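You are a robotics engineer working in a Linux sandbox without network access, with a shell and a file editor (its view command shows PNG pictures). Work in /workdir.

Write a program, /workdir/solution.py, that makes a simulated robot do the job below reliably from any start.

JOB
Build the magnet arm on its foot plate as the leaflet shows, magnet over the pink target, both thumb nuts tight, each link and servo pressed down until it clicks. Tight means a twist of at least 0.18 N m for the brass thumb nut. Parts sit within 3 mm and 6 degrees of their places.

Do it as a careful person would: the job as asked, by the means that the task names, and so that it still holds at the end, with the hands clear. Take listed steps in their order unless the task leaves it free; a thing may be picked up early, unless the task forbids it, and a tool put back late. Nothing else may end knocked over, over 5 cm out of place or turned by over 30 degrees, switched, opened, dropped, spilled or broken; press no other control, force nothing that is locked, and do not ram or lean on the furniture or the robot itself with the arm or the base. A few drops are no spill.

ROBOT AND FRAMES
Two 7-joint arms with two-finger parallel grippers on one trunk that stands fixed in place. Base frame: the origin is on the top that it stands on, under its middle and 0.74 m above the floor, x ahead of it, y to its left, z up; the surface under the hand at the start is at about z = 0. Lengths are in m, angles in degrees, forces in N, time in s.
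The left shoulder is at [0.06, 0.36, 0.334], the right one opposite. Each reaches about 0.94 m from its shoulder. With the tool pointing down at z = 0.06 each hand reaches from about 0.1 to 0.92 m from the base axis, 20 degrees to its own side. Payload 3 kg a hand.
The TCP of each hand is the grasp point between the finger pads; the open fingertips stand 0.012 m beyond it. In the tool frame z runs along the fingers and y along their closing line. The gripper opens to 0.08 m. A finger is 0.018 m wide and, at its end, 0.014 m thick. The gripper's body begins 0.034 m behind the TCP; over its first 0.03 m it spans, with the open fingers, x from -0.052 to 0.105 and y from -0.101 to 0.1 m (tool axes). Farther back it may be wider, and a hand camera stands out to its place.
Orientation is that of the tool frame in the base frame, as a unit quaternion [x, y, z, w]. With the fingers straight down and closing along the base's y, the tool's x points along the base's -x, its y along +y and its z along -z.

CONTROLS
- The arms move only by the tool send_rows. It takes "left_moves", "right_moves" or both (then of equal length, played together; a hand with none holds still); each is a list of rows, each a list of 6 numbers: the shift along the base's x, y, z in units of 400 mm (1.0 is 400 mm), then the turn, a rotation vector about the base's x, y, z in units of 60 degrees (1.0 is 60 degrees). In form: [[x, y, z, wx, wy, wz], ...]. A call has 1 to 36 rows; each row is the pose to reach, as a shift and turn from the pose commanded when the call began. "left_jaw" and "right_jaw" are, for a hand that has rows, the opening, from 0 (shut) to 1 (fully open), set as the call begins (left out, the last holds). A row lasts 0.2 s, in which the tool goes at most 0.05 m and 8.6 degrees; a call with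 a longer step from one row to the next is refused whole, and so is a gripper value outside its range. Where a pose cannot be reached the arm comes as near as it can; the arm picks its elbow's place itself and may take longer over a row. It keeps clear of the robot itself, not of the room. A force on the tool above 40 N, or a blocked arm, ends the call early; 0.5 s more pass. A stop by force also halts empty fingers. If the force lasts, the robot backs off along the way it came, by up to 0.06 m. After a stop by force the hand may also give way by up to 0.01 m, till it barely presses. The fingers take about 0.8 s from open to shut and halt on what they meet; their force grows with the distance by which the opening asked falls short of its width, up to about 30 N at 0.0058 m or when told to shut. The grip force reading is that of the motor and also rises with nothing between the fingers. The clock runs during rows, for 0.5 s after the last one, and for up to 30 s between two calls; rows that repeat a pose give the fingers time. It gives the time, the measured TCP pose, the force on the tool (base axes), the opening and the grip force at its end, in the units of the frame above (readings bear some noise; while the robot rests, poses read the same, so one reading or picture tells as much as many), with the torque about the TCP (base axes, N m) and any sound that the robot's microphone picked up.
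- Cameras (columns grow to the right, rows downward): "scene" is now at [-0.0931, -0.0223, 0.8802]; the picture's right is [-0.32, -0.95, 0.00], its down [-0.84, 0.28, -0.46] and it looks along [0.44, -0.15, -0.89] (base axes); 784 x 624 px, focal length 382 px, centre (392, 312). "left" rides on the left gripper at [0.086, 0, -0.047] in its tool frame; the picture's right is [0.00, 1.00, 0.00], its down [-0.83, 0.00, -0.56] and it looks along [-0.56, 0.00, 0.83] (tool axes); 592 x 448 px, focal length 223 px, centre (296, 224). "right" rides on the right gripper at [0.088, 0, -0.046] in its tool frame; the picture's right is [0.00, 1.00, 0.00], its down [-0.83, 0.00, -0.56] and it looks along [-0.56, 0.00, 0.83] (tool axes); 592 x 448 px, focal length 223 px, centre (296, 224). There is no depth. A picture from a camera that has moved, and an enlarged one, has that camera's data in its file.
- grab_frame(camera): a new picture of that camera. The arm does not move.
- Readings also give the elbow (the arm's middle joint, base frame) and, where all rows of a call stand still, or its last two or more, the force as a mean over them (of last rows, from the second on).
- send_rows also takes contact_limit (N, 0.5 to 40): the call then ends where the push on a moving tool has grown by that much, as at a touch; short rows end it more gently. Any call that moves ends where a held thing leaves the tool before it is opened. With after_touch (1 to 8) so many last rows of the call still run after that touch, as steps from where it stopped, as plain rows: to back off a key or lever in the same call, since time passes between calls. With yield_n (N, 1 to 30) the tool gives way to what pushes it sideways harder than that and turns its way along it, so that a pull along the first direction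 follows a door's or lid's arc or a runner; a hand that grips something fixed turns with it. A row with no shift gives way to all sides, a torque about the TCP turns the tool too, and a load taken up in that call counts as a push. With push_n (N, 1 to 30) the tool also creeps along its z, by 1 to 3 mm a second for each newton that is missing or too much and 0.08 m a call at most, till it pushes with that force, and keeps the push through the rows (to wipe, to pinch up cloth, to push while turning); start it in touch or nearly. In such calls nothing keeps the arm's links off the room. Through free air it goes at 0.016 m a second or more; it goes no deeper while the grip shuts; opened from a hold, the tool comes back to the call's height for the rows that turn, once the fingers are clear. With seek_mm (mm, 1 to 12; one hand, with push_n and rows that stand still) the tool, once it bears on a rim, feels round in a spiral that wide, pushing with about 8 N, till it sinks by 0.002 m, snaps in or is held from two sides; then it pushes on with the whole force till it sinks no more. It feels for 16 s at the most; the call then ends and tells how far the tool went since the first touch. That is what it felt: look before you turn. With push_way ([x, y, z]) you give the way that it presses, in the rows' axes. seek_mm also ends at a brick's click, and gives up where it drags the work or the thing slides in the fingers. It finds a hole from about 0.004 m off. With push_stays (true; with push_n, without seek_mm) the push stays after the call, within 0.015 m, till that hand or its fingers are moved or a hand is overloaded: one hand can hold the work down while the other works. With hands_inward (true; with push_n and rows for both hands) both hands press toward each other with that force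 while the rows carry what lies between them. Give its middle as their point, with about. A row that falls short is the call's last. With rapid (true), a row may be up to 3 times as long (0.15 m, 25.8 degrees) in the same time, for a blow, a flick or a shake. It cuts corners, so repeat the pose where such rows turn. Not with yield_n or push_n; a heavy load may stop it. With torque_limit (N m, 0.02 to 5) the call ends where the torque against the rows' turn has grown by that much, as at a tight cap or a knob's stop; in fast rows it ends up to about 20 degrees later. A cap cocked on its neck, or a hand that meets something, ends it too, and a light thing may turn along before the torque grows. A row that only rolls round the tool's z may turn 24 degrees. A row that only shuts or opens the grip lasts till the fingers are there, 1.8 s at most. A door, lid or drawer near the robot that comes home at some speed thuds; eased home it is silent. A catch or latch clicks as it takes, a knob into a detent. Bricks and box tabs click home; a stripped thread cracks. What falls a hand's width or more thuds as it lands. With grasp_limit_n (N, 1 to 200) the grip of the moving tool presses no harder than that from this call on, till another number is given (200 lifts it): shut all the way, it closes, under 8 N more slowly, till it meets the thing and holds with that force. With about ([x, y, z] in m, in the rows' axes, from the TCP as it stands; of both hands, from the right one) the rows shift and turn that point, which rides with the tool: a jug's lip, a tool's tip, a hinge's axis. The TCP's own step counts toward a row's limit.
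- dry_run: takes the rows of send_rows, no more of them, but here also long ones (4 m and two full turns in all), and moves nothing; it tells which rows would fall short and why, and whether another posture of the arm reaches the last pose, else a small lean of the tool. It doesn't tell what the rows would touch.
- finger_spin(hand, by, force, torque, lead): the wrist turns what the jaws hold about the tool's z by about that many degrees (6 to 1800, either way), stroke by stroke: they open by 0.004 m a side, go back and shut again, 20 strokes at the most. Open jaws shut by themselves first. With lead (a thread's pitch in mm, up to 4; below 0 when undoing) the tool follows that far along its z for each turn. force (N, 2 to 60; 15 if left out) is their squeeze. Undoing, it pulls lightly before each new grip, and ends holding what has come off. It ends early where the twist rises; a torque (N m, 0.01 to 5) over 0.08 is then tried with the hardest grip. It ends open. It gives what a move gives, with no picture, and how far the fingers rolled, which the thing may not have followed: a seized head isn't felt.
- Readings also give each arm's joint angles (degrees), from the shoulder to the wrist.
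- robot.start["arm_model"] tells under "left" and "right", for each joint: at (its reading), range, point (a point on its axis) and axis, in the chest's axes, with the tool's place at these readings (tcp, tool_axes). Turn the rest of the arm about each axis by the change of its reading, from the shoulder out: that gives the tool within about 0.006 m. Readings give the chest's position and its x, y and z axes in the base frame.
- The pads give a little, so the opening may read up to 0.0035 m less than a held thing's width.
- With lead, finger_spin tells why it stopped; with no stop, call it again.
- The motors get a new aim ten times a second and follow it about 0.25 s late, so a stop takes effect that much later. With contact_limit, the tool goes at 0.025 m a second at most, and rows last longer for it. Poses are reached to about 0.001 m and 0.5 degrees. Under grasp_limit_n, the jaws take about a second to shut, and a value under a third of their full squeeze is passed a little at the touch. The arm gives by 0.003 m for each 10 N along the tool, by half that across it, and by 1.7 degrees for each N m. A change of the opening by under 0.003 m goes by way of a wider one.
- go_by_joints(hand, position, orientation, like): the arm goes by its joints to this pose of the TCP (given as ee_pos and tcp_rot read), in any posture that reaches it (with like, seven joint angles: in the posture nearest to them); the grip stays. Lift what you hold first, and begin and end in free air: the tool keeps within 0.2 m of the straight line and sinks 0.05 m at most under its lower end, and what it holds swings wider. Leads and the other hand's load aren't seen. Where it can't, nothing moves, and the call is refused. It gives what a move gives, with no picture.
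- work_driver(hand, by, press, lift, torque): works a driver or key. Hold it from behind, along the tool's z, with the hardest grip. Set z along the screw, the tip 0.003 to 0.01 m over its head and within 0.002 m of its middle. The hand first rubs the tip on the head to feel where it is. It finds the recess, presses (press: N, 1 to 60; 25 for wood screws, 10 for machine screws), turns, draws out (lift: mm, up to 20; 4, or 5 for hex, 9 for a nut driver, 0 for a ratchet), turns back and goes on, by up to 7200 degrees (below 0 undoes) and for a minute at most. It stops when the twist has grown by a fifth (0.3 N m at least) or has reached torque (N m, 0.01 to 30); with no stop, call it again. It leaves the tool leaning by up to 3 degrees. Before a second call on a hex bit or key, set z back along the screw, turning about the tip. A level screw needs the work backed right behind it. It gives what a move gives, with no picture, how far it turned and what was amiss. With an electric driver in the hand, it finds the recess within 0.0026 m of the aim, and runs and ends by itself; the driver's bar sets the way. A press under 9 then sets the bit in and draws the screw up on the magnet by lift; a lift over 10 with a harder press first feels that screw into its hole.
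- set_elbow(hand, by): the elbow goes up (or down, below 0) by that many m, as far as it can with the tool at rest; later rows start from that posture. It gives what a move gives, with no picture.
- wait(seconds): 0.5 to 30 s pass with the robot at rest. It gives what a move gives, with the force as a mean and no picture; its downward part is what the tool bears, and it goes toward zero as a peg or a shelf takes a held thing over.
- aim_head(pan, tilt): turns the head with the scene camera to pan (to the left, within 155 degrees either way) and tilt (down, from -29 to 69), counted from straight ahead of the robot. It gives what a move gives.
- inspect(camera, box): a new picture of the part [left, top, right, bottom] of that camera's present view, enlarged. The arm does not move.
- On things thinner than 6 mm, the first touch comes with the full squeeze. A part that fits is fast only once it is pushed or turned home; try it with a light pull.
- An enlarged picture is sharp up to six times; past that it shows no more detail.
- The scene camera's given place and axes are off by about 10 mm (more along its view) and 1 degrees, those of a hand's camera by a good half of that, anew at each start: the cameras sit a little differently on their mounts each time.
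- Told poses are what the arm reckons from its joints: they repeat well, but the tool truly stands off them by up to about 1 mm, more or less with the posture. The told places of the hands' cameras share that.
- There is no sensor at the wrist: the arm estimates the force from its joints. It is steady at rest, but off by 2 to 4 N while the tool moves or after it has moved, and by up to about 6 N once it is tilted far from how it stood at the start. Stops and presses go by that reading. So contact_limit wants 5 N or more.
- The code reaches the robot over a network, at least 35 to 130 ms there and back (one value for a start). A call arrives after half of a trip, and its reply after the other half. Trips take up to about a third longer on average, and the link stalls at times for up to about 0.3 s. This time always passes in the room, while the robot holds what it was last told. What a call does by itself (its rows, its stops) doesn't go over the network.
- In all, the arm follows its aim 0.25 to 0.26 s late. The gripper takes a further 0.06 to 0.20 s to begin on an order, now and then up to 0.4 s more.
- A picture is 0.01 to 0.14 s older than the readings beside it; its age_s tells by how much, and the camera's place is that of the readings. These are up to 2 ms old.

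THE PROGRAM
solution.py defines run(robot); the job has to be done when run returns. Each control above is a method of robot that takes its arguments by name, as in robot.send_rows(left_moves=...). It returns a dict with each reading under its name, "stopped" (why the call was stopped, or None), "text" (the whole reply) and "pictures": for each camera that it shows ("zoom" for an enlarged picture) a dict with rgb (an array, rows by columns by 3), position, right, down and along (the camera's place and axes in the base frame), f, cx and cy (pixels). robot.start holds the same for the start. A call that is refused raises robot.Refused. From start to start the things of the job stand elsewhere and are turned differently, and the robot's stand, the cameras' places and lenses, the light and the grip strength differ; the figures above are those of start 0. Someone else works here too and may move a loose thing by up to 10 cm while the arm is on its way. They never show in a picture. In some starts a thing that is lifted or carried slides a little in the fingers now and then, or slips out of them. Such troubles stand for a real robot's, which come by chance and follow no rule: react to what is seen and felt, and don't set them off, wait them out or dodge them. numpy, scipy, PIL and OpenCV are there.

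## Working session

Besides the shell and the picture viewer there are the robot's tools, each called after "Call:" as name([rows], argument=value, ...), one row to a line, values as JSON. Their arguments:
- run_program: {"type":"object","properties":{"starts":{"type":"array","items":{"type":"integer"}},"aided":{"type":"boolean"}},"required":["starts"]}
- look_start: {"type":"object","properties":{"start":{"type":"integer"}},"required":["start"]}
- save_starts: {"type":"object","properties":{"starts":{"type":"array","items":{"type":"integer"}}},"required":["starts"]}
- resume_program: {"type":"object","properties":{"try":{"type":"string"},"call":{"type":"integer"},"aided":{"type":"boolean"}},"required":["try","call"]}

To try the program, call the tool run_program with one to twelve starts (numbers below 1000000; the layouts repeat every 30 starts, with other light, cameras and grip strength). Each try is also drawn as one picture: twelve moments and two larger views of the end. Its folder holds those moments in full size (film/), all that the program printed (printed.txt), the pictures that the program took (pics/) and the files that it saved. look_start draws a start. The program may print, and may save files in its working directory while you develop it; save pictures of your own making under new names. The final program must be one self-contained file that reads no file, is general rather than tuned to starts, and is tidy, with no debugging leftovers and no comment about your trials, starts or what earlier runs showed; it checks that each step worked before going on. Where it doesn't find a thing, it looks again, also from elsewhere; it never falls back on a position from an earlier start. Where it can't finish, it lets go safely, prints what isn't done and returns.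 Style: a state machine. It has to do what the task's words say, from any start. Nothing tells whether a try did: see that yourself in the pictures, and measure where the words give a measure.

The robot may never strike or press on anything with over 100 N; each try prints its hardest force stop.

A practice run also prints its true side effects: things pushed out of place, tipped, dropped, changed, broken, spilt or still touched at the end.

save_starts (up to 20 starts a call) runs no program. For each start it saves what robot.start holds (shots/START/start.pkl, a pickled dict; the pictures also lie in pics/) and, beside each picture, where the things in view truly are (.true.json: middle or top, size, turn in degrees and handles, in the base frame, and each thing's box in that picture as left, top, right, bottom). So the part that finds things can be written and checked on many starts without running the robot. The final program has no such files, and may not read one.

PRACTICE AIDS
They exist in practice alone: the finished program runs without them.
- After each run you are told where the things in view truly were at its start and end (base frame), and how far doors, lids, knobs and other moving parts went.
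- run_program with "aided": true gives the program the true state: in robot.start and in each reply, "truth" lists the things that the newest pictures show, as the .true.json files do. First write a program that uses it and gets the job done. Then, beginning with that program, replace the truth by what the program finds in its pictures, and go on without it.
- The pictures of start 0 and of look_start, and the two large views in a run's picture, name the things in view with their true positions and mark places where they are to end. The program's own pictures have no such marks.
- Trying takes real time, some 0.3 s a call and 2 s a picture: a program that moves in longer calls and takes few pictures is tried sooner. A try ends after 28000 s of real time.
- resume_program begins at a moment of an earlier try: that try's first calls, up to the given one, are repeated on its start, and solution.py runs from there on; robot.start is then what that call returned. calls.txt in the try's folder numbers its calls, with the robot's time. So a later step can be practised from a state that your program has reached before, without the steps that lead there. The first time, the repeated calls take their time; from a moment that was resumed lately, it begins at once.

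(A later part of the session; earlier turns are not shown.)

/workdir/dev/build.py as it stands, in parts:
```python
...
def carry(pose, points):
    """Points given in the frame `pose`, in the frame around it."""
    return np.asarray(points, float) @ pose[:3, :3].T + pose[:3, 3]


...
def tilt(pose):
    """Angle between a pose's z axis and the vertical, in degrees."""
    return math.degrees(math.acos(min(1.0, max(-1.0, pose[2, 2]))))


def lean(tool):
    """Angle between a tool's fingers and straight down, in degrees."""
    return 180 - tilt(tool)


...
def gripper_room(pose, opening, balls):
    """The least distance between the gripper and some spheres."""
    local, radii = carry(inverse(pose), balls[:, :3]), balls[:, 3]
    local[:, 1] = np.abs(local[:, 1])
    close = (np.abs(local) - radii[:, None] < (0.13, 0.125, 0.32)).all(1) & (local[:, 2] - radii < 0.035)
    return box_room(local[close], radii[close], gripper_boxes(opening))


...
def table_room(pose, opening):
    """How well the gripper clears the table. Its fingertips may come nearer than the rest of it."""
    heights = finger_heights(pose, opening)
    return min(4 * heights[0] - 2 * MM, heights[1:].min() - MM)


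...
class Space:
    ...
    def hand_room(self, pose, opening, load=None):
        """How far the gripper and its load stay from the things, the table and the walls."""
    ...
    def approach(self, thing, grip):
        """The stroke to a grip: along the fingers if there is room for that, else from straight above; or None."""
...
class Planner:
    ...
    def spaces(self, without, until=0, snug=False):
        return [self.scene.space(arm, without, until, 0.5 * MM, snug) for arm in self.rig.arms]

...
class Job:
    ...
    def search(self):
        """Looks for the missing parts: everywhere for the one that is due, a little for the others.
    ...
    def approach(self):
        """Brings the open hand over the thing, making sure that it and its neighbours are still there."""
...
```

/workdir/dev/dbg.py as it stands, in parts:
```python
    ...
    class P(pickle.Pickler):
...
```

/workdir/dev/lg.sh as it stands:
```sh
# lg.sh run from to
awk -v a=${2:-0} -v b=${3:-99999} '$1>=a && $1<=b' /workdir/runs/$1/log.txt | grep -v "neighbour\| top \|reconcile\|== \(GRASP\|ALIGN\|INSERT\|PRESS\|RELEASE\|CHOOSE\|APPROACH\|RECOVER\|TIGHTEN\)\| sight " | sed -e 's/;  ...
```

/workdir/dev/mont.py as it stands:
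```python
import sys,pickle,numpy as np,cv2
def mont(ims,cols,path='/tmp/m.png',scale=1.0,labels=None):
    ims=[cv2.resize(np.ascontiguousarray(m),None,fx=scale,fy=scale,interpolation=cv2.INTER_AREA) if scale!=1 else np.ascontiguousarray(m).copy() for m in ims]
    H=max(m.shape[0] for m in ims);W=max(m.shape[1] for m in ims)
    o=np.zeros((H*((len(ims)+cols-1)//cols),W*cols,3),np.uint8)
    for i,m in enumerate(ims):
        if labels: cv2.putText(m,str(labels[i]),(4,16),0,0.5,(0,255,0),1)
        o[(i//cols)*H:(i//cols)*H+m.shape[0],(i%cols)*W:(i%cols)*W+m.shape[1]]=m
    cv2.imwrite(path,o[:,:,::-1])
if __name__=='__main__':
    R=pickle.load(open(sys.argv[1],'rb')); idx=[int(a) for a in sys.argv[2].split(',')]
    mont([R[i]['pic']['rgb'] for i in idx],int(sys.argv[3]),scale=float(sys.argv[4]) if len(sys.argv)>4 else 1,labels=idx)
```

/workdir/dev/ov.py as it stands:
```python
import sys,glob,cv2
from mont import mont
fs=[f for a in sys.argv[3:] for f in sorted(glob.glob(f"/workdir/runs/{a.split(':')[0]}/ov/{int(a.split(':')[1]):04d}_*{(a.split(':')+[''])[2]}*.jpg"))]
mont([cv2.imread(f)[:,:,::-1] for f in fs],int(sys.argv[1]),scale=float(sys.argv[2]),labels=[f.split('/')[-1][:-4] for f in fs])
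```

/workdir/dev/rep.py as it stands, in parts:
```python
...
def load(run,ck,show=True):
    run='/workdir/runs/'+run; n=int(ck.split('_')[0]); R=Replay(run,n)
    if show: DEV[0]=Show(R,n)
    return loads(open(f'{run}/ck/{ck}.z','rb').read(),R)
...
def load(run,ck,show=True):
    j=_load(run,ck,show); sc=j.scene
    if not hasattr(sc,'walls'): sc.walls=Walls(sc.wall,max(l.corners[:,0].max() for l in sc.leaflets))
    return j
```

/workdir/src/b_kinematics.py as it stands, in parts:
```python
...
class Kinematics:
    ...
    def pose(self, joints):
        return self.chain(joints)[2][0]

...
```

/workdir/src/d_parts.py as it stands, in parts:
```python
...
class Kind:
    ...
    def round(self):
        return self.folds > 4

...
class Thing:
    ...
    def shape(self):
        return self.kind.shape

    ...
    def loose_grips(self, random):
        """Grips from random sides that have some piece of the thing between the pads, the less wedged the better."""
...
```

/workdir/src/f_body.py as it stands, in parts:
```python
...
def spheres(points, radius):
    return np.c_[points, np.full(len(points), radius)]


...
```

```bash
cd /workdir/dev; export OMP_NUM_THREADS=1 OPENBLAS_NUM_THREADS=1; awk '$1>=550' ../runs/035_start126/log.txt | grep "fit" | awk '{print $1,$4,$9,$10,$14,$15,$17,$19,$23,$24,$25,$26,$27,$28,$29,$30}' | head -24;  awk '$1>=412' ../runs/035_start128/log.txt | grep "fit" | grep "seat 1\|score 0.[4-9]" | cut -c1-170| head -12; ls ../runs/035_start126/ck | sort -n | tail -8;  ls ../runs/035_start128/ck | sort -n | tail -8
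```

```text
557 right 0.30 n210 [0.356,-0.112,0.241] -90.0 11.2 [1.7,-142.1,-16.6] 1       
561 scene 0.82 n164 [0.356,0.031,0.255] 0.0 0.5 [2.1,0.7,-3.5] 0.392 paint 0.279 spill 0 guesses 9 
563 scene 0.80 n164 [0.356,0.031,0.255] 0.0 0.5 [1.9,0.7,-3.3] 0.393 paint 0.283 spill 0 guesses 8 
565 scene 0.15 n186 [0.261,0.486,0.026] -0.0 0.5 [-93.1,456.1,-231.5] 0.481 paint 0.318 spill 0 guesses 9 
571 left 0.25 n153 [0.355,-0.098,0.233] -90.0 3.5 [1.,-128.1,-24.6] 1       
572 left 0.14 n196 [0.19,0.47,0.012] -0.0 83.1 [-164.1,440.,-246.1] 0.491 paint 0.326 spill 0.209 guesses 7 
579 right 0.14 n338 [0.357,-0.113,0.231] -90.0 5.8 [2.8,-142.5,-26.9] 1       
580 right 0.17 n167 [0.172,0.56,0.012] 29.8 82.9 [-181.7,530.,-246.3] 0.633 paint 0.353 spill 0.0327 guesses 12 
587 left 0.18 n187 [0.362,-0.101,0.272] -90.0 8.2 [8.5,-131.4,14.4] 1       
588 left 0.17 n176 [0.157,0.52,0.012] -59.6 82.5 [-197.3,489.9,-246.2] 0.383 paint -0.122 spill 0.124 guesses 13 
589 left 0.78 n196 [0.354,0.031,0.257] -0.0 0.8 [-0.121,0.721,-0.847] 0.346 paint 0.232 spill 0 guesses 8 
593 left 0.17 n244 [0.35,-0.114,0.224] -90.0 1.1 [-4.2,-143.5,-33.8] 1       
594 left 0.17 n193 [0.157,0.481,0.011] -60.0 83.4 [-196.7,450.5,-246.7] 0.441 paint 0.107 spill 0.0429 guesses 13 
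595 left 0.60 n56 [0.091,-0.184,0.014] 93.4 89.1 [-263.5,-213.9,-244.4] 0.414 paint -0.0738 spill 1 guesses 18 
599 left 0.25 n220 [0.357,-0.103,0.238] -90.0 0.8 [3.2,-133.,-20.] 1       
600 left 0.14 n183 [0.202,0.523,0.026] 0.0 0.5 [-151.6,493.1,-231.6] 0.418 paint 0.127 spill 0.0537 guesses 14 
607 right 0.11 n135 [0.363,-0.106,0.232] -90.0 6.8 [9.1,-136.2,-26.3] 1       
614 left 0.00 n0 [0.325,-0.215,0.026] 0.0 0.0 [-28.6,-245.1,-231.7] 0.858 paint 0.831 spill 0 guesses 1 
615 left 0.13 n170 [0.36,0.071,0.091] -0.0 0.7 [5.7,41.1,-167.] 0.713 paint 0.591 spill 0 guesses 2 
616 left 0.14 n198 [0.207,0.482,0.011] -15.1 83.5 [-146.6,451.6,-247.] 0.631 paint 0.623 spill 0.0627 guesses 3 
623 right 0.23 n227 [0.356,-0.112,0.248] -90.0 7.1 [1.7,-141.8,-10.5] 1       
630 left 0.13 n234 [0.14,0.435,0.012] -105.0 83.2 [-213.6,404.9,-246.3] 0.432 paint 0.183 spill 0.174 guesses 14 
634 left 0.12 n202 [0.209,0.443,0.012] 15.0 82.9 [-144.6,412.9,-245.5] 0.659 paint 0.588 spill 0.0991 guesses 5 
635 left 0.13 n51 [0.332,-0.038,0.011] 105.4 82.8 [-22.3,-67.6,-246.5] 0.406 paint -0.22 spill 0 guesses 5 
419 619s  fit left elbow servo score 0.44 n344 px/mm 5.5 at [0.351,0.029,0.205] -90.7 tilt 4.9 err [-10.3,-0.8,-1.8] yaw -0.7 truetilt 56 seat 1
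420 619s  fit left elbow servo score 0.42 n164 px/mm 2.9 at [0.451,0.013,0.021] -1.6 tilt 179.4 err [89.9,-17.3,-185.7] yaw 88.4 truetilt 56 top 0.801 paint 0.469 spill 0
433 642s  fit left elbow servo score 0.15 n423 px/mm 4.2 at [0.355,0.036,0.212] -94.3 tilt 11.0 err [-6.1,6.2,4.9] yaw -4.3 truetilt 56 seat 1
436 642s  fit left elbow servo score 0.66 n56 px/mm 4.1 at [0.532,0.304,0.015] 136.7 tilt 90.0 err [171.3,274.2,-191.9] yaw 46.7 truetilt 56 top 0.358 paint 0.0231 spill 
443 667s  fit right elbow servo score 0.10 n426 px/mm 4.3 at [0.356,0.025,0.208] -79.6 tilt 1.9 err [-4.8,-5.,0.8] yaw 10.4 truetilt 56 seat 1
452 686s  fit left elbow servo score 0.33 n399 px/mm 4.3 at [0.363,0.03,0.218] -94.3 tilt 6.3 err [2.4,-0.,11.3] yaw -4.3 truetilt 56 seat 1
457 693s  fit left elbow servo score 0.15 n411 px/mm 4.1 at [0.353,0.03,0.205] -88.9 tilt 3.5 err [-7.8,-0.3,-1.9] yaw 1.1 truetilt 56 seat 1
464 710s  fit left elbow servo score 0.29 n451 px/mm 7.3 at [0.359,0.023,0.225] -77.5 tilt 0.8 err [-2.4,-7.3,18.3] yaw 12.5 truetilt 56 seat 1
472 726s  fit right elbow servo score 0.18 n501 px/mm 4.2 at [0.358,0.028,0.204] -89.1 tilt 2.6 err [-3.4,-2.,-3.] yaw 0.9 truetilt 56 seat 1
482 751s  fit left elbow servo score 0.17 n562 px/mm 5.8 at [0.354,0.034,0.22] -89.4 tilt 13.8 err [-6.5,3.8,12.6] yaw 0.6 truetilt 56 seat 1
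494 782s  fit left elbow servo score 0.45 n423 px/mm 3.1 at [0.434,0.759,0.02] 24.8 tilt 2.4 err [73.3,729.4,-186.5] yaw -65.2 truetilt 56 top 0.81 paint 0.593 spill 0.32
507 816s  fit right elbow servo score 0.60 n98 px/mm 4.3 at [0.555,-0.212,0.018] -89.5 tilt 77.6 err [193.7,-242.2,-189.3] yaw 0.5 truetilt 56 top 0.902 paint 0.323 spill
534_CHOOSE.z
544_GRASP.z
548_ALIGN.z
552_RECOVER.z
555_SEARCH.z
713_RECOVER.z
713_SEARCH.z
868_RECOVER.z
399_CHOOSE.z
406_GRASP.z
410_ALIGN.z
414_RECOVER.z
417_SEARCH.z
579_RECOVER.z
579_SEARCH.z
743_RECOVER.z
```

```bash
cd /workdir/dev; sh lg.sh 035_start120 771 9999 175 | grep -v "==\|down off\|seat 1" | head -40; echo; sh lg.sh 035_start135 545 9999 175 | grep -v "==\|seat 1" | head -14; grep " top " ../runs/035_start135/log.txt | awk '$1>545 && $9>0.45' | cut -c1-200 | head -5; ls ../runs/035_start135/ck | sort -n | tail -8 | xargs; ls ../runs/035_start120/ck | sort -n | tail -28 | xargs
```

```text
771 1107s DROP hover steel core [0.381,-0.306,0.327]
772 1108s send_rows {right_jaw: 0.29875} None heard: thud
773 1109s TROUBLE the steel core slipped out of the right hand
833 1161s PLAN MOVE steel core right grip LOOSE lean -48>-48 tilt 178>178>178 cost 20.4 short 0.0 caution 1.0 from [0.37,-0.281] to [0.419,-0.471,0.086]
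838 1184s fit right steel core 0.08 n232 x3.8 tilt 177.9 err [10.7,-11.4,25.7] yaw 26.0 truetilt 87
838 1184s TROUBLE the steel core is not where it was
848 1188s TROUBLE no hand can bring the steel core to its seat
911 1284s PLAN MOVE steel core right grip LOOSE lean -53>-53 tilt 179>179>179 cost 48.8 short 0.0 caution 1.0 from [0.371,-0.274] to [0.441,-0.27,0.086]
916 1324s fit right steel core 0.26 n222 x4.1 tilt 179.2 err [13.2,-19.4,25.9] yaw -23.7 truetilt 87
916 1324s TROUBLE the steel core is not where it was
978 1382s TROUBLE no hand can bring the steel core to its seat
1037 1470s TROUBLE no hand can bring the steel core to its seat

545 788s DROP hover blue bracket [0.353,-0.088,0.296]
546 789s send_rows {left_jaw: 0.5175} None heard: thud
547 790s TROUBLE the blue bracket slipped out of the left hand
573 825s TROUBLE no hand can bring the blue bracket to its seat
576 825s TROUBLE no hand can bring the blue bracket to its seat
579 825s TROUBLE no hand can bring the blue bracket to its seat
582 825s TROUBLE no hand can bring the blue bracket to its seat
585 825s TROUBLE no hand can bring the blue bracket to its seat
588 825s TROUBLE no hand can bring the blue bracket to its seat
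573 825s  fit right blue magnet bracket score 0.74 n632 px/mm 3.0 at [0.172,-0.572,0.014] -0.9 tilt 90.4 err [-1.3,-2.,-1.] yaw 0.1 truetilt 90 top 0.759 paint 0.686 spill 0 guesses 14
576 825s  fit right blue magnet bracket score 0.74 n632 px/mm 3.0 at [0.172,-0.572,0.014] -0.9 tilt 89.6 err [-1.2,-1.9,-0.9] yaw 0.1 truetilt 90 top 0.757 paint 0.681 spill 0 guesses 14
579 825s  fit right blue magnet bracket score 0.74 n632 px/mm 3.0 at [0.172,-0.572,0.014] -0.9 tilt 89.6 err [-1.2,-1.9,-0.9] yaw 0.1 truetilt 90 top 0.759 paint 0.682 spill 0 guesses 15
582 825s  fit right blue magnet bracket score 0.74 n632 px/mm 3.0 at [0.172,-0.572,0.014] -0.9 tilt 90.4 err [-1.3,-1.9,-0.9] yaw 0.1 truetilt 90 top 0.76 paint 0.681 spill 0 guesses 14
585 825s  fit right blue magnet bracket score 0.74 n632 px/mm 3.0 at [0.172,-0.572,0.014] -0.9 tilt 90.3 err [-1.3,-2.,-1.] yaw 0.1 truetilt 90 top 0.76 paint 0.683 spill 0 guesses 14
582_CHOOSE.z 582_RECOVER.z 582_SEARCH.z 585_CHOOSE.z 585_RECOVER.z 585_SEARCH.z 588_CHOOSE.z 588_RECOVER.z
730_ALIGN.z 733_INSERT.z 749_PRESS.z 750_RELEASE.z 753_APPROACH.z 753_CHOOSE.z 758_APPROACH.z 758_CHOOSE.z 765_GRASP.z 769_ALIGN.z 773_RECOVER.z 776_SEARCH.z 833_APPROACH.z 833_CHOOSE.z 838_RECOVER.z 841_SEARCH.z 848_CHOOSE.z 848_RECOVER.z 848_SEARCH.z 911_APPROACH.z 911_CHOOSE.z 916_RECOVER.z 919_SEARCH.z 978_CHOOSE.z 978_RECOVER.z 978_SEARCH.z 1037_CHOOSE.z 1037_RECOVER.z
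```

```bash
cd /workdir; cat src/h_space.py
```

```text
# ---------------------------------------------------------------- keeping clear of things

def box_room(points, radii, boxes):
    """The least distance between some spheres and some boxes, below zero where they overlap."""
    beyond = np.maximum(boxes[:, :1] - points, points - boxes[:, 1:])
    distance = np.linalg.norm(np.maximum(beyond, 0), axis=2) + np.minimum(beyond.max(2), 0)
    return (distance - radii).min(initial=0.1)


def gripper_room(pose, opening, balls):
    """The least distance between the gripper and some spheres."""
    local, radii = carry(inverse(pose), balls[:, :3]), balls[:, 3]
    local[:, 1] = np.abs(local[:, 1])
    close = (np.abs(local) - radii[:, None] < (0.13, 0.125, 0.32)).all(1) & (local[:, 2] - radii < 0.035)
    return box_room(local[close], radii[close], gripper_boxes(opening))


def finger_heights(pose, opening):
    """The heights of the gripper's pieces over the table, the fingertips' first."""
    boxes = gripper_boxes(opening) * [[[1, 0, 1], [1, 1, 1]]]
    boxes[:, 0, 1] = -boxes[:, 1, 1]
    return pose[2, 3] + (boxes * pose[2, :3]).min(1).sum(1)


def table_room(pose, opening):
    """How well the gripper clears the table. Its fingertips may come nearer than the rest of it."""
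    heights = finger_heights(pose, opening)
    return min(4 * heights[0] - 2 * MM, heights[1:].min() - MM)


JOINT_WEIGHTS = np.array([1, 1, 0.7, 0.8, 0.4, 0.5, 0.3])
TUG_LIFT = 4 * MM


def lift_of(kind):
    """How far a thing is first lifted straight up. The core has to leave its block."""
    return 0.06 if kind is CORE else 0.025


@dataclass
class Walls:
    """The y of the wall on the right, and the x up to which the wall ahead surely leaves room."""
    side: float = -math.inf
    back: float = math.inf

    def room(self, points):
        return np.minimum(points[..., 1] - self.side, self.back - points[..., 0])


@dataclass
class Access:
    """How an arm makes a straight stroke: how awkward that is, and its pose and posture at the far end."""
    cost: float
    far: np.ndarray
    joints: np.ndarray


class Space:
    """Spheres on everything that one arm has to keep clear of while the other is parked, and the walls.
    The robot itself keeps a hand KEEP_OUT away from both arms. `least` is the room that a stroke must leave."""

    def __init__(self, arm, obstacles, walls, least):
        self.arm, self.kinematics, self.walls, self.least, self.known = arm, arm.kinematics, walls, least, {}
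        arms = np.r_[arm.rig.feet, arm_links(arm.rig.other(arm).kinematics, PARKED)]
        self.robot = np.r_[MAST, arms + (0, 0, 0, KEEP_OUT)]
        self.spheres = np.r_[obstacles, self.robot]
        self.slack = np.r_[np.zeros(len(obstacles) + len(MAST)), np.full(len(arms), KEEP_OUT)]
        self.tree = cKDTree(obstacles[obstacles[:, 2] > 0.02, :3])

    def hand_room(self, pose, opening, load=None):
        """How far the gripper and its load stay from the things, the table and the walls."""
        room = min(table_room(pose, opening), self.walls.room(carry(pose, GRIPPER_OUTLINE)).min() - 0.012)
        if room < self.least:
            return room
        apart = self.spheres[:, :3] - carry(pose, (0, 0, -0.09))
        near = np.einsum("ij,ij->i", apart, apart) < (0.24 + self.spheres[:, 3]) ** 2
        balls = self.spheres[near]
        room = min(room, gripper_room(pose, opening, balls))
        if load:
            shape, place = load.kind.shape, pose @ load.pose
            room = min(room, carry(place, shape.corners)[:, 2].min(), box_room(
                carry(inverse(place), balls[:, :3]), balls[:, 3] - self.slack[near], np.array([[shape.low, shape.high]])))
        return room

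    def stroke_room(self, start, end, opening, load=None):
        """The hand's least room on a straight stroke, which is looked at the more closely the tighter it is."""
        length, gone, least = max(gap(start, end)[0], MM), 0.0, 1.0
        while True:
            room = self.hand_room(start + gone / length * (end - start), opening, load)
            least = min(least, room)
            if gone == length or least < self.least:
                return least
            gone = min(length, gone + np.clip(1.5 * room, 0.009, 0.03))

    def arm_room(self, joints):
        """For many postures: how far the arm from elbow to wrist stays from the things, the table and the walls.
        Where a joint is near the end of its range, the robot lets the elbow wander."""
        points, radii = forearm_balls(*self.kinematics.chain(joints)[:2])
        things = self.tree.query(points, distance_upper_bound=0.15)[0] - 0.008
        robot = (cdist(points.reshape(-1, 3), self.robot[:, :3]) - self.robot[:, 3]).min(1).reshape(things.shape)
        wander = 2 * MM * np.maximum(0, 20 - self.kinematics.margins(joints).min(1, keepdims=True))
        walls = self.walls.room(points) - 0.015 - wander
        return (np.min([things, robot, points[..., 2], walls], 0) - radii).min(1)

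    def strain(self, joints):
        """How near postures are to the ends of their joints' ranges, or how twisted; infinite if out of range."""
        margin = self.kinematics.margins(joints)
        cost = (np.maximum(0, 12 - margin) ** 2).sum(1) / 12 + np.maximum(0, 50 - joints[:, 3]) / 2
        cost += np.abs(joints[:, [0, 2, 4]]) @ (0.01, 0.03, 0.04) + np.maximum(0, np.abs(joints[:, 4]) - 90) / 10
        return np.where(margin.min(1) > 2, cost, np.inf)

    def awkwardness(self, joints):
        """The strain of postures with what their lack of room adds; infinite where they cannot be taken."""
        room, elbow_height = self.arm_room(joints), self.kinematics.chain(joints)[0][:, 3, 2]
        cost = self.strain(joints) + 30 * np.maximum(0, 0.45 - elbow_height) + 400 * np.maximum(0, 0.02 - room)
        return np.where(room > 0, cost, np.inf)

    def postures(self, pose, like=None):
        """The postures that reach a pose with room to spare, the best first, and how awkward each is."""
        joints = self.kinematics.postures(pose)
        extra = np.zeros(len(joints)) if like is None else 0.15 * np.abs(joints - like).max(1)
        wanted = np.argsort(self.strain(joints) + extra)[:80]
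        cost = self.awkwardness(joints[wanted]) + extra[wanted] if len(wanted) else extra
        order = np.argsort(cost)[:np.isfinite(cost).sum()]
        return joints[wanted][order], cost[order]

    def nearest_posture(self, pose, like):
        return next(iter(self.postures(pose, like)[0]), None)

    def can_glide(self, pose):
        """Whether the arm has room at the end of a straight stroke from where it is."""
        return self.arm_room(self.kinematics.glide(self.arm.joints, pose)[0])[0] > -3 * MM

    def access(self, near, far, opening):
        """The best way to make the straight stroke between two tool poses, or None."""
        key = np.round(np.r_[near, far] * 2000).astype(int).tobytes(), opening
            self.known[key] = self.work_out_access(near, far, opening)

    def work_out_access(self, near, far, opening):
        room = self.stroke_room(near, far, opening)
        if room < self.least:
            return None
        at_near, cost = (found[:48:2] for found in self.postures(near))
        if not len(at_near):
            return None
        at_far, arrived = self.kinematics.glide(at_near, far)
        cost = np.where(arrived, cost + 0.5 * self.awkwardness(at_far), np.inf)
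        cost += np.maximum(0, np.abs(at_far - at_near).max(1) - 15) / 4
        if not np.isfinite(cost).any():
            return None
        return Access(cost.min() + max(0, 8 - room / MM) ** 2 / 8, far, at_far[cost.argmin()])

    def approach(self, thing, grip):
        """The stroke to a grip: along the fingers if there is room for that, else from straight above; or None."""
        pose = thing.pose @ grip.pose
        if self.hand_room(pose, grip.opening) < self.least:
            return None
        along = self.access(pose, backed(pose, 0.09), grip.opening)
        above = along or self.access(pose, raised(pose, 0.08), grip.opening)
        if along or (above and thing.is_open_above(pose, grip.opening)):
            return above
        return self.access(pose, backed(pose, 0.05), grip.opening)

    def way_is_clear(self, start, end, tight_ends=(0, -1)):
        """Whether the joint-wise straight way between two postures has room. Near its tight ends less will do."""
        joints = np.linspace(start, end, 5 + int((np.abs(end - start) * JOINT_WEIGHTS).max() / 2))
        poses, arm_room = self.kinematics.chain(joints)[2], self.arm_room(joints)
        for_arm, for_hand = np.full(len(joints), 0.008), np.full(len(joints), 0.02)
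        for k in tight_ends:
            gain = 0.2 * np.linalg.norm((poses - poses[k])[:, :3] * (0.04, 0.04, 0.04, 1), axis=(1, 2))
            for_arm = np.minimum(for_arm, min(-0.009, arm_room[k] - 0.004 if k == 0 else 0) + gain)
            for_hand = np.minimum(for_hand, min(0.003, self.hand_room(poses[k], self.arm.width, self.arm.load) - MM) + gain)
        return (arm_room > for_arm).all() and all(
            self.hand_room(poses[k], self.arm.width, self.arm.load) > for_hand[k] for k in np.argsort(-for_hand))

    def climb(self, pose, height, opening, load):
        """The corners of a clear way from a pose up by some height, if need be with a step aside first; or None."""
        asides = [far * turn("z", yaw)[:3, 0] + 0.02 * UP
                  for far in (0.04, 0.09) for yaw in (180, 135, 225, 90, 270, 45, 315, 0)]
        for aside in [np.zeros(3), -0.05 * pose[:3, 2]] + asides:
            foot = frame(aside) @ pose
            corners = [foot] * int(aside.any()) + [raised(foot, height)]
            start = frame(0.008 * unit(corners[0][:3, 3] - pose[:3, 3])) @ pose
            if all(self.stroke_room(*stroke, opening, load) > self.least + MM for stroke in pairwise([start] + corners)):
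                return corners
        return None

    def lift_cost(self, pose, joints, grip, kind):
        """How awkward it is to take a gripped thing up and out; infinite if the hand has no way."""
        corners = self.climb(raised(pose, lift_of(kind)), 0.22, grip.width, Load(kind, inverse(grip.pose), grip.width))
        if not corners:
            return math.inf
        return min(10, self.awkwardness(self.kinematics.glide(joints, raised(corners[-1], -0.08))[0])[0] / 3)

    def can_tug(self, thing, grip, joints, shift):
        """Whether a loosely gripped thing can be drawn along by a shift without getting any nearer to others."""
        load, start = Load(thing.kind, inverse(grip.pose), grip.width), raised(thing.pose @ grip.pose, TUG_LIFT)
        least = min(0.0, self.hand_room(start, grip.opening, load)) - 0.5 * MM
        shares = np.linspace(0, 1, 2 + int(np.linalg.norm(shift) / 0.01))[1:]
        if any(self.hand_room(frame(share * shift) @ start, grip.opening, load) < least for share in shares):
            return False
        joints, arrived = self.kinematics.glide(joints, frame(shift) @ start)
        return arrived[0] and self.awkwardness(joints)[0] < 40

    def exits(self, pose, joints):
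        """Clear straight ways up from a pose and posture, ever higher: their corners and their last postures."""
        found = [([pose], joints)]
        for height in (0.04, 0.08, 0.12, 0.17, 0.22, 0.28, 0.35):
            corners = self.climb(pose, height, self.arm.width, self.arm.load)
            if not corners:
                break
            top, arrived = self.kinematics.glide(found[-1][1], corners[-1])
            if not arrived[0] or self.awkwardness(top)[0] == np.inf or np.abs(top - joints).max() > 60:
                break
            found.append(([pose] + corners, top[0]))
        return found

    def grow(self, tree, target, tight_ends=(0,)):
        """Extends a tree of ways (corners and postures) toward a posture as far as there is room; gives the way."""
        corners, postures = min(tree, key=lambda way: np.linalg.norm((way[1][-1] - target) * JOINT_WEIGHTS))
        count = math.ceil(np.abs((target - postures[-1]) * JOINT_WEIGHTS).max() / 15)
        for joints in np.linspace(postures[-1], target, count + 1)[1:]:
            x, _, z = self.kinematics.pose(joints)[:3, 3]
            if (z > 0.3 and x < 0.1) or not self.way_is_clear(postures[-1], joints, tight_ends):
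                break
            postures = postures + [joints]
            tree.append((corners, postures))
        return corners, postures

    def shortened(self, postures):
        """The postures after the first that are left of a way when its corners are cut."""
        if len(postures) < 2:
            return []
        reached = next((k for k in range(len(postures) - 1, 1, -1) if self.way_is_clear(postures[0], postures[k])), 1)
        return [postures[reached]] + self.shortened(postures[reached:])

    def ways(self, goal, joints):
        """Clear ways to a pose and posture: corners up, postures, corners down. The low and direct ones come first,
        then detours from two trees that grow back along the arm's trail and toward random postures."""
        ups, downs = self.exits(self.arm.pose, self.arm.joints), self.exits(goal, joints)
        for (up, start), (down, end) in sorted(product(ups, downs), key=lambda pair: sum(
                corners[-1][2, 3] ** 2 + 0.004 * len(corners) for corners, _ in pair)):
            if self.way_is_clear(start, end):
                yield up[1:], [end], down[::-1]
        trees = [[(corners, [posture]) for corners, posture in exits] for exits in (ups, downs)]
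        random, kinematics = np.random.default_rng(0), self.kinematics
        for posture in self.arm.trail:
            if self.hand_room(kinematics.pose(posture), self.arm.width, self.arm.load) > 0.003:
                self.grow(trees[0], posture, (0, -1))
        for count in range(400):
            target = random.dirichlet((1, 1, 1)) @ (self.arm.joints, joints, PARKED) + random.normal(0, 10 + count / 10, 7)
            target = np.clip(target, kinematics.low + 10, kinematics.high - 10)
            (up, outward), (down, inward) = (self.grow(tree, target) for tree in trees)
            if self.way_is_clear(outward[-1], inward[-1]):
                yield up[1:], self.shortened(outward + inward[::-1]), down[::-1]

    def follow(self, up, postures, down):
        """Goes along a way, and tells False if the arm has left it so far that it has to be planned anew."""
        arm = self.arm
        for pose in up:
            arm.glide(pose)
        for joints in postures:
            if not self.way_is_clear(arm.joints, joints):
                return False
            hops = np.linspace(arm.joints, joints, 1 + math.ceil(max(np.abs(joints - arm.joints)[:6].max(), 1) / 45))[1:]
            poses = self.kinematics.chain(hops)[2]
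            if joints is postures[-1]:
                poses[-1] = down[0]
            for hop, pose in zip(hops, poses):
                arm.swing(hop, pose)
        for pose in down[1:]:
            arm.glide(pose)
        return True

    def travel(self, goal, joints):
        """Takes the hand to a pose and posture: up, across by the joints, and down, all clear of the things."""
        arm, passed_over = self.arm, 0
        if gap(arm.pose, goal)[0] < 0.02 and np.abs(arm.joints - joints).max() < 15:
            return arm.glide(goal, 0.1)
        for attempt in range(7):
            way = next(islice(self.ways(goal, joints), passed_over, None), None)
            if not way:
                break
            try:
                if self.follow(*way):
                    return None
            except Refusal:
                passed_over += 1 + attempt
        raise Trouble(f"there is no clear way for the {arm.name} arm")

    def park(self):
        if not self.arm.parked:
            self.travel(self.kinematics.pose(PARKED), PARKED)
```

```bash
cd /workdir/dev; export OMP_NUM_THREADS=1 OPENBLAS_NUM_THREADS=1; grep " top " ../runs/035_start120/log.txt | awk '$1>773' | python3 -c "
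import sys,re
for l in sys.stdin:
    m=re.search(r'at \[([^]]*)\]',l); p=[float(x) for x in m.group(1).split(',')]
    if abs(p[0]-.37)<.07 and abs(p[1]+.27)<.07:
        w=l.split(); print(w[0],w[3],w[8],w[9],w[11],w[13],w[14],w[16],l[l.index(' top '):].strip())
" | head -24; python -B ov.py 3 0.6 035_start120:833 035_start120:838 035_start120:848 035_start120:911 035_start120:978 035_start135:573
```

```text
789 scene 0.18 n372 2.4 [0.315,-0.217,0.025] 0.6 1.9 top 0.103 paint -0.0116 spill 0.0315 guesses 12
795 scene 0.18 n379 2.4 [0.315,-0.217,0.025] 0.9 1.7 top 0.113 paint 0.00807 spill 0.0319 guesses 12
833 right 0.76 n231 2.9 [0.371,-0.28,0.043] 173.4 178.0 top 0.922 paint 0.674 spill 0.165 guesses 16
848 right 0.74 n336 3.8 [0.365,-0.263,0.018] 117.9 87.3 top 0.995 paint 0.76 spill 0.178 guesses 22
859 right 0.31 n157 6.7 [0.334,-0.265,0.247] 104.9 87.0 top 1 paint 0.591 spill 0.591 guesses 27
866 scene 0.17 n364 2.4 [0.315,-0.216,0.025] 0.0 1.9 top 0.117 paint -0.0351 spill 0.0315 guesses 12
872 scene 0.18 n381 2.4 [0.315,-0.217,0.025] 90.7 1.6 top 0.0983 paint -0.0436 spill 0.0319 guesses 12
911 right 0.78 n232 3.0 [0.37,-0.275,0.043] -145.1 179.0 top 0.83 paint 0.639 spill 0.188 guesses 17
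933 scene 0.18 n380 2.4 [0.314,-0.216,0.025] 90.8 0.5 top 0.0757 paint -0.0238 spill 0.0317 guesses 12
939 scene 0.19 n373 2.4 [0.315,-0.217,0.025] 0.8 2.0 top 0.105 paint 0.0219 spill 0.0318 guesses 12
978 right 0.79 n232 3.0 [0.371,-0.277,0.043] -126.4 179.9 top 0.809 paint 0.569 spill 0.195 guesses 18
992 scene 0.18 n379 2.4 [0.315,-0.217,0.025] 0.9 1.8 top 0.115 paint 0.0144 spill 0.0315 guesses 12
999 scene 0.18 n381 2.4 [0.315,-0.217,0.025] 90.4 1.7 top 0.0994 paint -0.0143 spill 0.0319 guesses 12
1037 right 0.76 n230 3.0 [0.37,-0.276,0.043] -128.1 179.9 top 0.868 paint 0.68 spill 0.21 guesses 18
```

View /tmp/m.png

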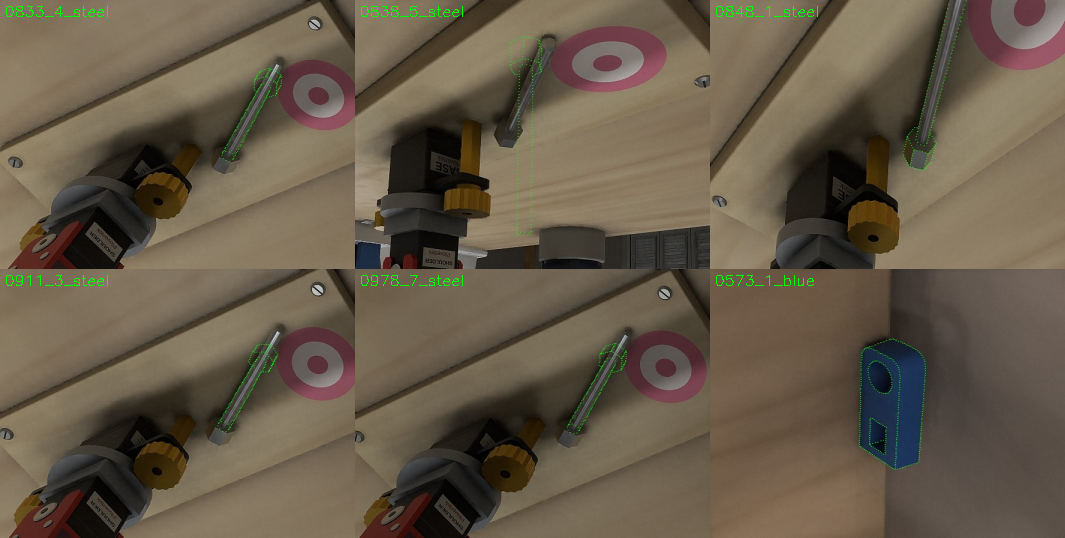

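```bash
cd /workdir/dev; export OMP_NUM_THREADS=1 OPENBLAS_NUM_THREADS=1; sed -n 1,40p ../src/f_body.py; cat > _a.py <<'E'
from rep import *
j=load('035_start120','848_CHOOSE',False); sc=j.scene; P=j.planner
th=[t for t in sc.loose if t.kind is CORE][0]
print(th.middle,[(t.kind.name,t.middle) for t in sc.things if t not in sc.built], CORE.centre, CORE.shape.high,[tilt(r) for r in CORE.rests])
for k in (COIL,RED_LINK,YELLOW_LINK,SHOULDER_SERVO,ELBOW_SERVO,BRACKET,BASE_SERVO): print(k.name,[(round(tilt(r)),round(carry(r,k.centre)[2]/k.shape.high[1],1)) for r in k.rests])
sc.caution=0.3
t=time.time(); G=list(th.loose_grips(P.random)); print(len(G),time.time()-t)
for sp in P.spaces([th]):
    ok=[g for g in G if lean(th.pose@g.pose)<62 and sp.hand_room(th.pose@g.pose,g.opening)>sp.least]
    acc=[(g,sp.approach(th,g)) for g in ok]
    print(sp.arm.name,len(ok),[(round(g.cost),round(lean(th.pose@g.pose)),(th.pose@g.pose)[:3,2].round(1),a and round(a.cost)) for g,a in acc][:12])
E
python -B _a.py
```

```text
# ---------------------------------------------------------------- the robot's body

def spheres(points, radius):
    return np.c_[points, np.full(len(points), radius)]


def rod(a, b, radius):
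    return spheres(np.linspace(a, b, 2 + int(math.dist(a, b) / (0.6 * radius))), radius)


MAST = np.r_[rod((0, 0, 0), (0, 0, 0.06), 0.047), rod((-0.03, 0, 0.1), (0.04, 0, 0.1), 0.04),
             rod((0, 0, 0.1), (-0.12, 0, 0.75), 0.028), [(-0.13, 0, 0.86, 0.13)]]
PARKED = np.array([0.0, -28.5, 0.0, 80.0, 0.0, 128.5, 0.0])
KEEP_OUT = 0.032


def arm_foot(kinematics):
    column = [(0, 0, 0, 76), (0, 0, 35, 73), (0, 0, 70, 67)] + [(0, 0, z, 61) for z in range(100, 340, 25)]
    heel = [(x, y, 15, 62) for x in (-30, -70, -100) for y in (-35, 35)]
    return np.array(column + heel) * MM + np.r_[kinematics.shoulder[:2], 0, 0]


def arm_links(kinematics, joints, opening=0.08):
    """Spheres on an arm, from its shoulder to its fingertips."""
    (shoulder, _, upper, elbow, wrist, _, flange), axes, tool = (result[0] for result in kinematics.chain(joints))
    sideways = 0.065 * axes[1]
    hand = [((0, -0.07, -0.07), (0, 0.07, -0.07), 0.045), ((0.06, 0, -0.07), (0.08, 0, -0.07), 0.035)]
    hand += [((0, side * (opening / 2 + 0.008), 0.003), (0, side * (opening / 2 + 0.018), -0.034), 0.017)
             for side in (-1, 1)]
    return np.concatenate([rod(shoulder - sideways, shoulder + sideways, 0.066), rod(shoulder, upper, 0.07),
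                           rod(upper, elbow, 0.075), rod(elbow, wrist, 0.07), rod(wrist, flange, 0.06),
                           rod(flange, carry(tool, (0, 0, -0.1)), 0.055)]
                          + [rod(*carry(tool, ends), radius) for *ends, radius in hand])


def forearm_balls(places, axes):
    """For many postures: the centres of balls on the arm from above the elbow to the flange, and their radii."""
    upper, elbow, wrist, flange = (places[:, k] for k in (2, 3, 4, 6))
    balls = [(upper, 0.08), (flange, 0.06)] + [(elbow + share * (wrist - elbow), 0.072) for share in np.arange(7) / 6]
    for side in (-1, 1):
[ 0.37 -0.26  0.02] [('leaflet', array([0.59, 0.26, 0.13])), ('leaflet', array([ 0.6 , -0.28,  0.13])), ('wood block', array([ 0.32, -0.6 ,  0.03])), ('steel magnet core', array([ 0.37, -0.26,  0.02]))] [-0.    0.    0.05] [0.01 0.01 0.09] [87.28626756487779, 180.0]
red magnet coil [(0, np.float64(2.4)), (83, np.float64(0.9)), (180, np.float64(1.4))]
red link [(0, np.float64(3.4)), (90, np.float64(1.0)), (90, np.float64(1.0)), (180, np.float64(2.8))]
yellow link [(0, np.float64(1.1)), (90, np.float64(1.0)), (90, np.float64(1.0)), (90, np.float64(4.7)), (90, np.float64(5.1)), (126, np.float64(1.1)), (126, np.float64(1.1)), (174, np.float64(1.0))]
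shoulder servo [(0, np.float64(1.4)), (82, np.float64(1.0)), (90, np.float64(1.0)), (180, np.float64(1.4))]
elbow servo [(0, np.float64(1.4)), (79, np.float64(0.9)), (90, np.float64(1.0)), (180, np.float64(1.3))]
blue magnet bracket [(0, np.float64(0.4)), (90, np.float64(1.0)), (90, np.float64(1.0)), (90, np.float64(2.2)), (90, np.float64(2.4)), (180, np.float64(0.4))]
base servo [(0, np.float64(1.5)), (48, np.float64(2.1)), (90, np.float64(1.0)), (143, np.float64(1.3)), (180, np.float64(1.4))]
2164 1.401482343673706
left 1 [(9, 43, array([ 0.4,  0.5, -0.7]), None)]
right 1 [(9, 43, array([ 0.4,  0.5, -0.7]), None)]
```

```bash
cd /workdir/dev; export OMP_NUM_THREADS=1 OPENBLAS_NUM_THREADS=1; sed -n 40,69p ../src/f_body.py; cat > _a.py <<'E'
from rep import *
j=load('035_start120','848_CHOOSE',False); sc=j.scene; P=j.planner
th=[t for t in sc.loose if t.kind is CORE][0]
print(th.pose[:3,2].round(2),(th.pose[:3,3]*1000).round())
sc.caution=0.0
sp=P.spaces([th])[1]
G=[g for _ in range(6) for g in th.loose_grips(P.random)]
R=[]
for g in G:
    p=th.pose@g.pose
    if table_room(p,g.opening)<0: continue
    rooms={t.kind.name:gripper_room(p,g.opening,spheres(carry(t.pose,t.shape.cloud),0)) for t in sc.things if t is not th}
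    k=min(rooms,key=rooms.get); R.append((round(rooms[k]*1000,1),k,round(lean(p)),p[:3,2].round(1).tolist(),p[:3,0].round(1).tolist(),round(g.pose[2,3]*1000),round(g.cost),round(sp.hand_room(p,g.opening)*1000,1)))
R.sort(reverse=True); print(len(G),len(R))
for r in R[:14]: print(r)
E
python -B _a.py
```

```text
    for side in (-1, 1):
        balls += [(elbow + 0.055 * side * axes[:, 3], 0.068), (wrist + 0.07 * side * axes[:, 5], 0.06),
                  (0.7 * wrist + 0.3 * elbow + 0.06 * side * axes[:, 5], 0.04)]
    return np.stack([centre for centre, _ in balls], 1), np.array([radius for _, radius in balls])


def gripper_boxes(opening):
    """Corners of boxes around the gripper's half on the +y side: the finger from its tip up, then the rest."""
    half = opening / MM / 2
    return MM * np.array([((-9, half, -4), (9, half + 15, 12)), ((-11, half, -13), (11, half + 23, -4)),
                          ((-13, half, -34), (13, half + 31, -13)), ((-21, -1, -100), (21, 102, -34)),
                          ((-53, -1, -80), (0, 17, -44)), ((0, -1, -95), (107, 15, -47)),
                          ((-26, -1, -155), (26, 102, -100)), ((-47, -1, -260), (47, 47, -90))])


GRIPPER_OUTLINE = MM * np.array([(x, y, z) for x, y in ((107, 0), (-53, 0), *product((-26, 26), (-102, 102)))
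                                 for z in (-34, -130)] + [(0, -50, 12), (0, 50, 12)])


class Fingers(Shape):
    """The fingers, somewhat enlarged. They only hide things, so they need no edge points."""

    def __init__(self, opening):
        half = opening / MM / 2 - 1
        self.prisms = [Prism("black", span(-wide, wide, *sorted((side * half, side * (half + thick)))), low, high)
                       for side in (-1, 1) for wide, thick, low, high in ((11, 18, -10, 14), (13, 32, -34, -6))]
        self.prisms.append(Prism("white", oblong(40, 204), -100, -33))
        self.cloud = np.zeros((1, 3))


[-0.52  0.86  0.05] [ 387. -299.   16.]
12737 9533
(np.float64(2.6), 'foot plate', 47, [0.1, 0.7, -0.7], [0.1, 0.7, 0.7], 75, 4, np.float64(2.6))
(np.float64(1.3), 'foot plate', 43, [0.4, 0.5, -0.7], [0.4, 0.6, 0.7], 71, 9, np.float64(1.3))
(np.float64(1.0), 'foot plate', 49, [0.0, 0.8, -0.7], [0.1, 0.6, 0.8], 75, 4, np.float64(1.0))
(np.float64(0.5), 'foot plate', 45, [-0.0, 0.7, -0.7], [-0.1, 0.7, 0.7], 74, 3, np.float64(0.5))
(np.float64(0.4), 'foot plate', 45, [0.1, 0.7, -0.7], [-0.2, 0.7, 0.7], 79, 1, np.float64(0.4))
(np.float64(0.2), 'foot plate', 47, [0.0, 0.7, -0.7], [0.2, 0.7, 0.7], 80, 3, np.float64(0.2))
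(np.float64(-0.3), 'foot plate', 44, [0.7, 0.0, -0.7], [0.7, 0.2, 0.7], 84, 4, np.float64(-0.3))
(np.float64(-0.5), 'foot plate', 51, [0.2, 0.8, -0.6], [0.3, 0.6, 0.8], 71, 9, np.float64(-0.5))
(np.float64(-0.5), 'foot plate', 44, [0.5, 0.5, -0.7], [0.4, 0.6, 0.7], 67, 10, np.float64(-0.5))
(np.float64(-0.6), 'red magnet coil', 34, [0.3, 0.5, -0.8], [-0.5, -0.7, -0.6], 68, 9, np.float64(-0.6))
(np.float64(-0.6), 'foot plate', 44, [0.0, 0.7, -0.7], [0.2, 0.7, 0.7], 73, 7, np.float64(-0.6))
(np.float64(-0.7), 'foot plate', 48, [0.4, 0.6, -0.7], [0.3, 0.6, 0.7], 69, 9, np.float64(-0.7))
(np.float64(-0.7), 'foot plate', 32, [-0.4, 0.4, -0.8], [0.3, -0.8, -0.5], 74, 2, np.float64(-0.7))
(np.float64(-0.8), 'foot plate', 41, [-0.3, 0.6, -0.8], [-0.5, 0.6, 0.7], 72, 1, np.float64(-0.8))
```

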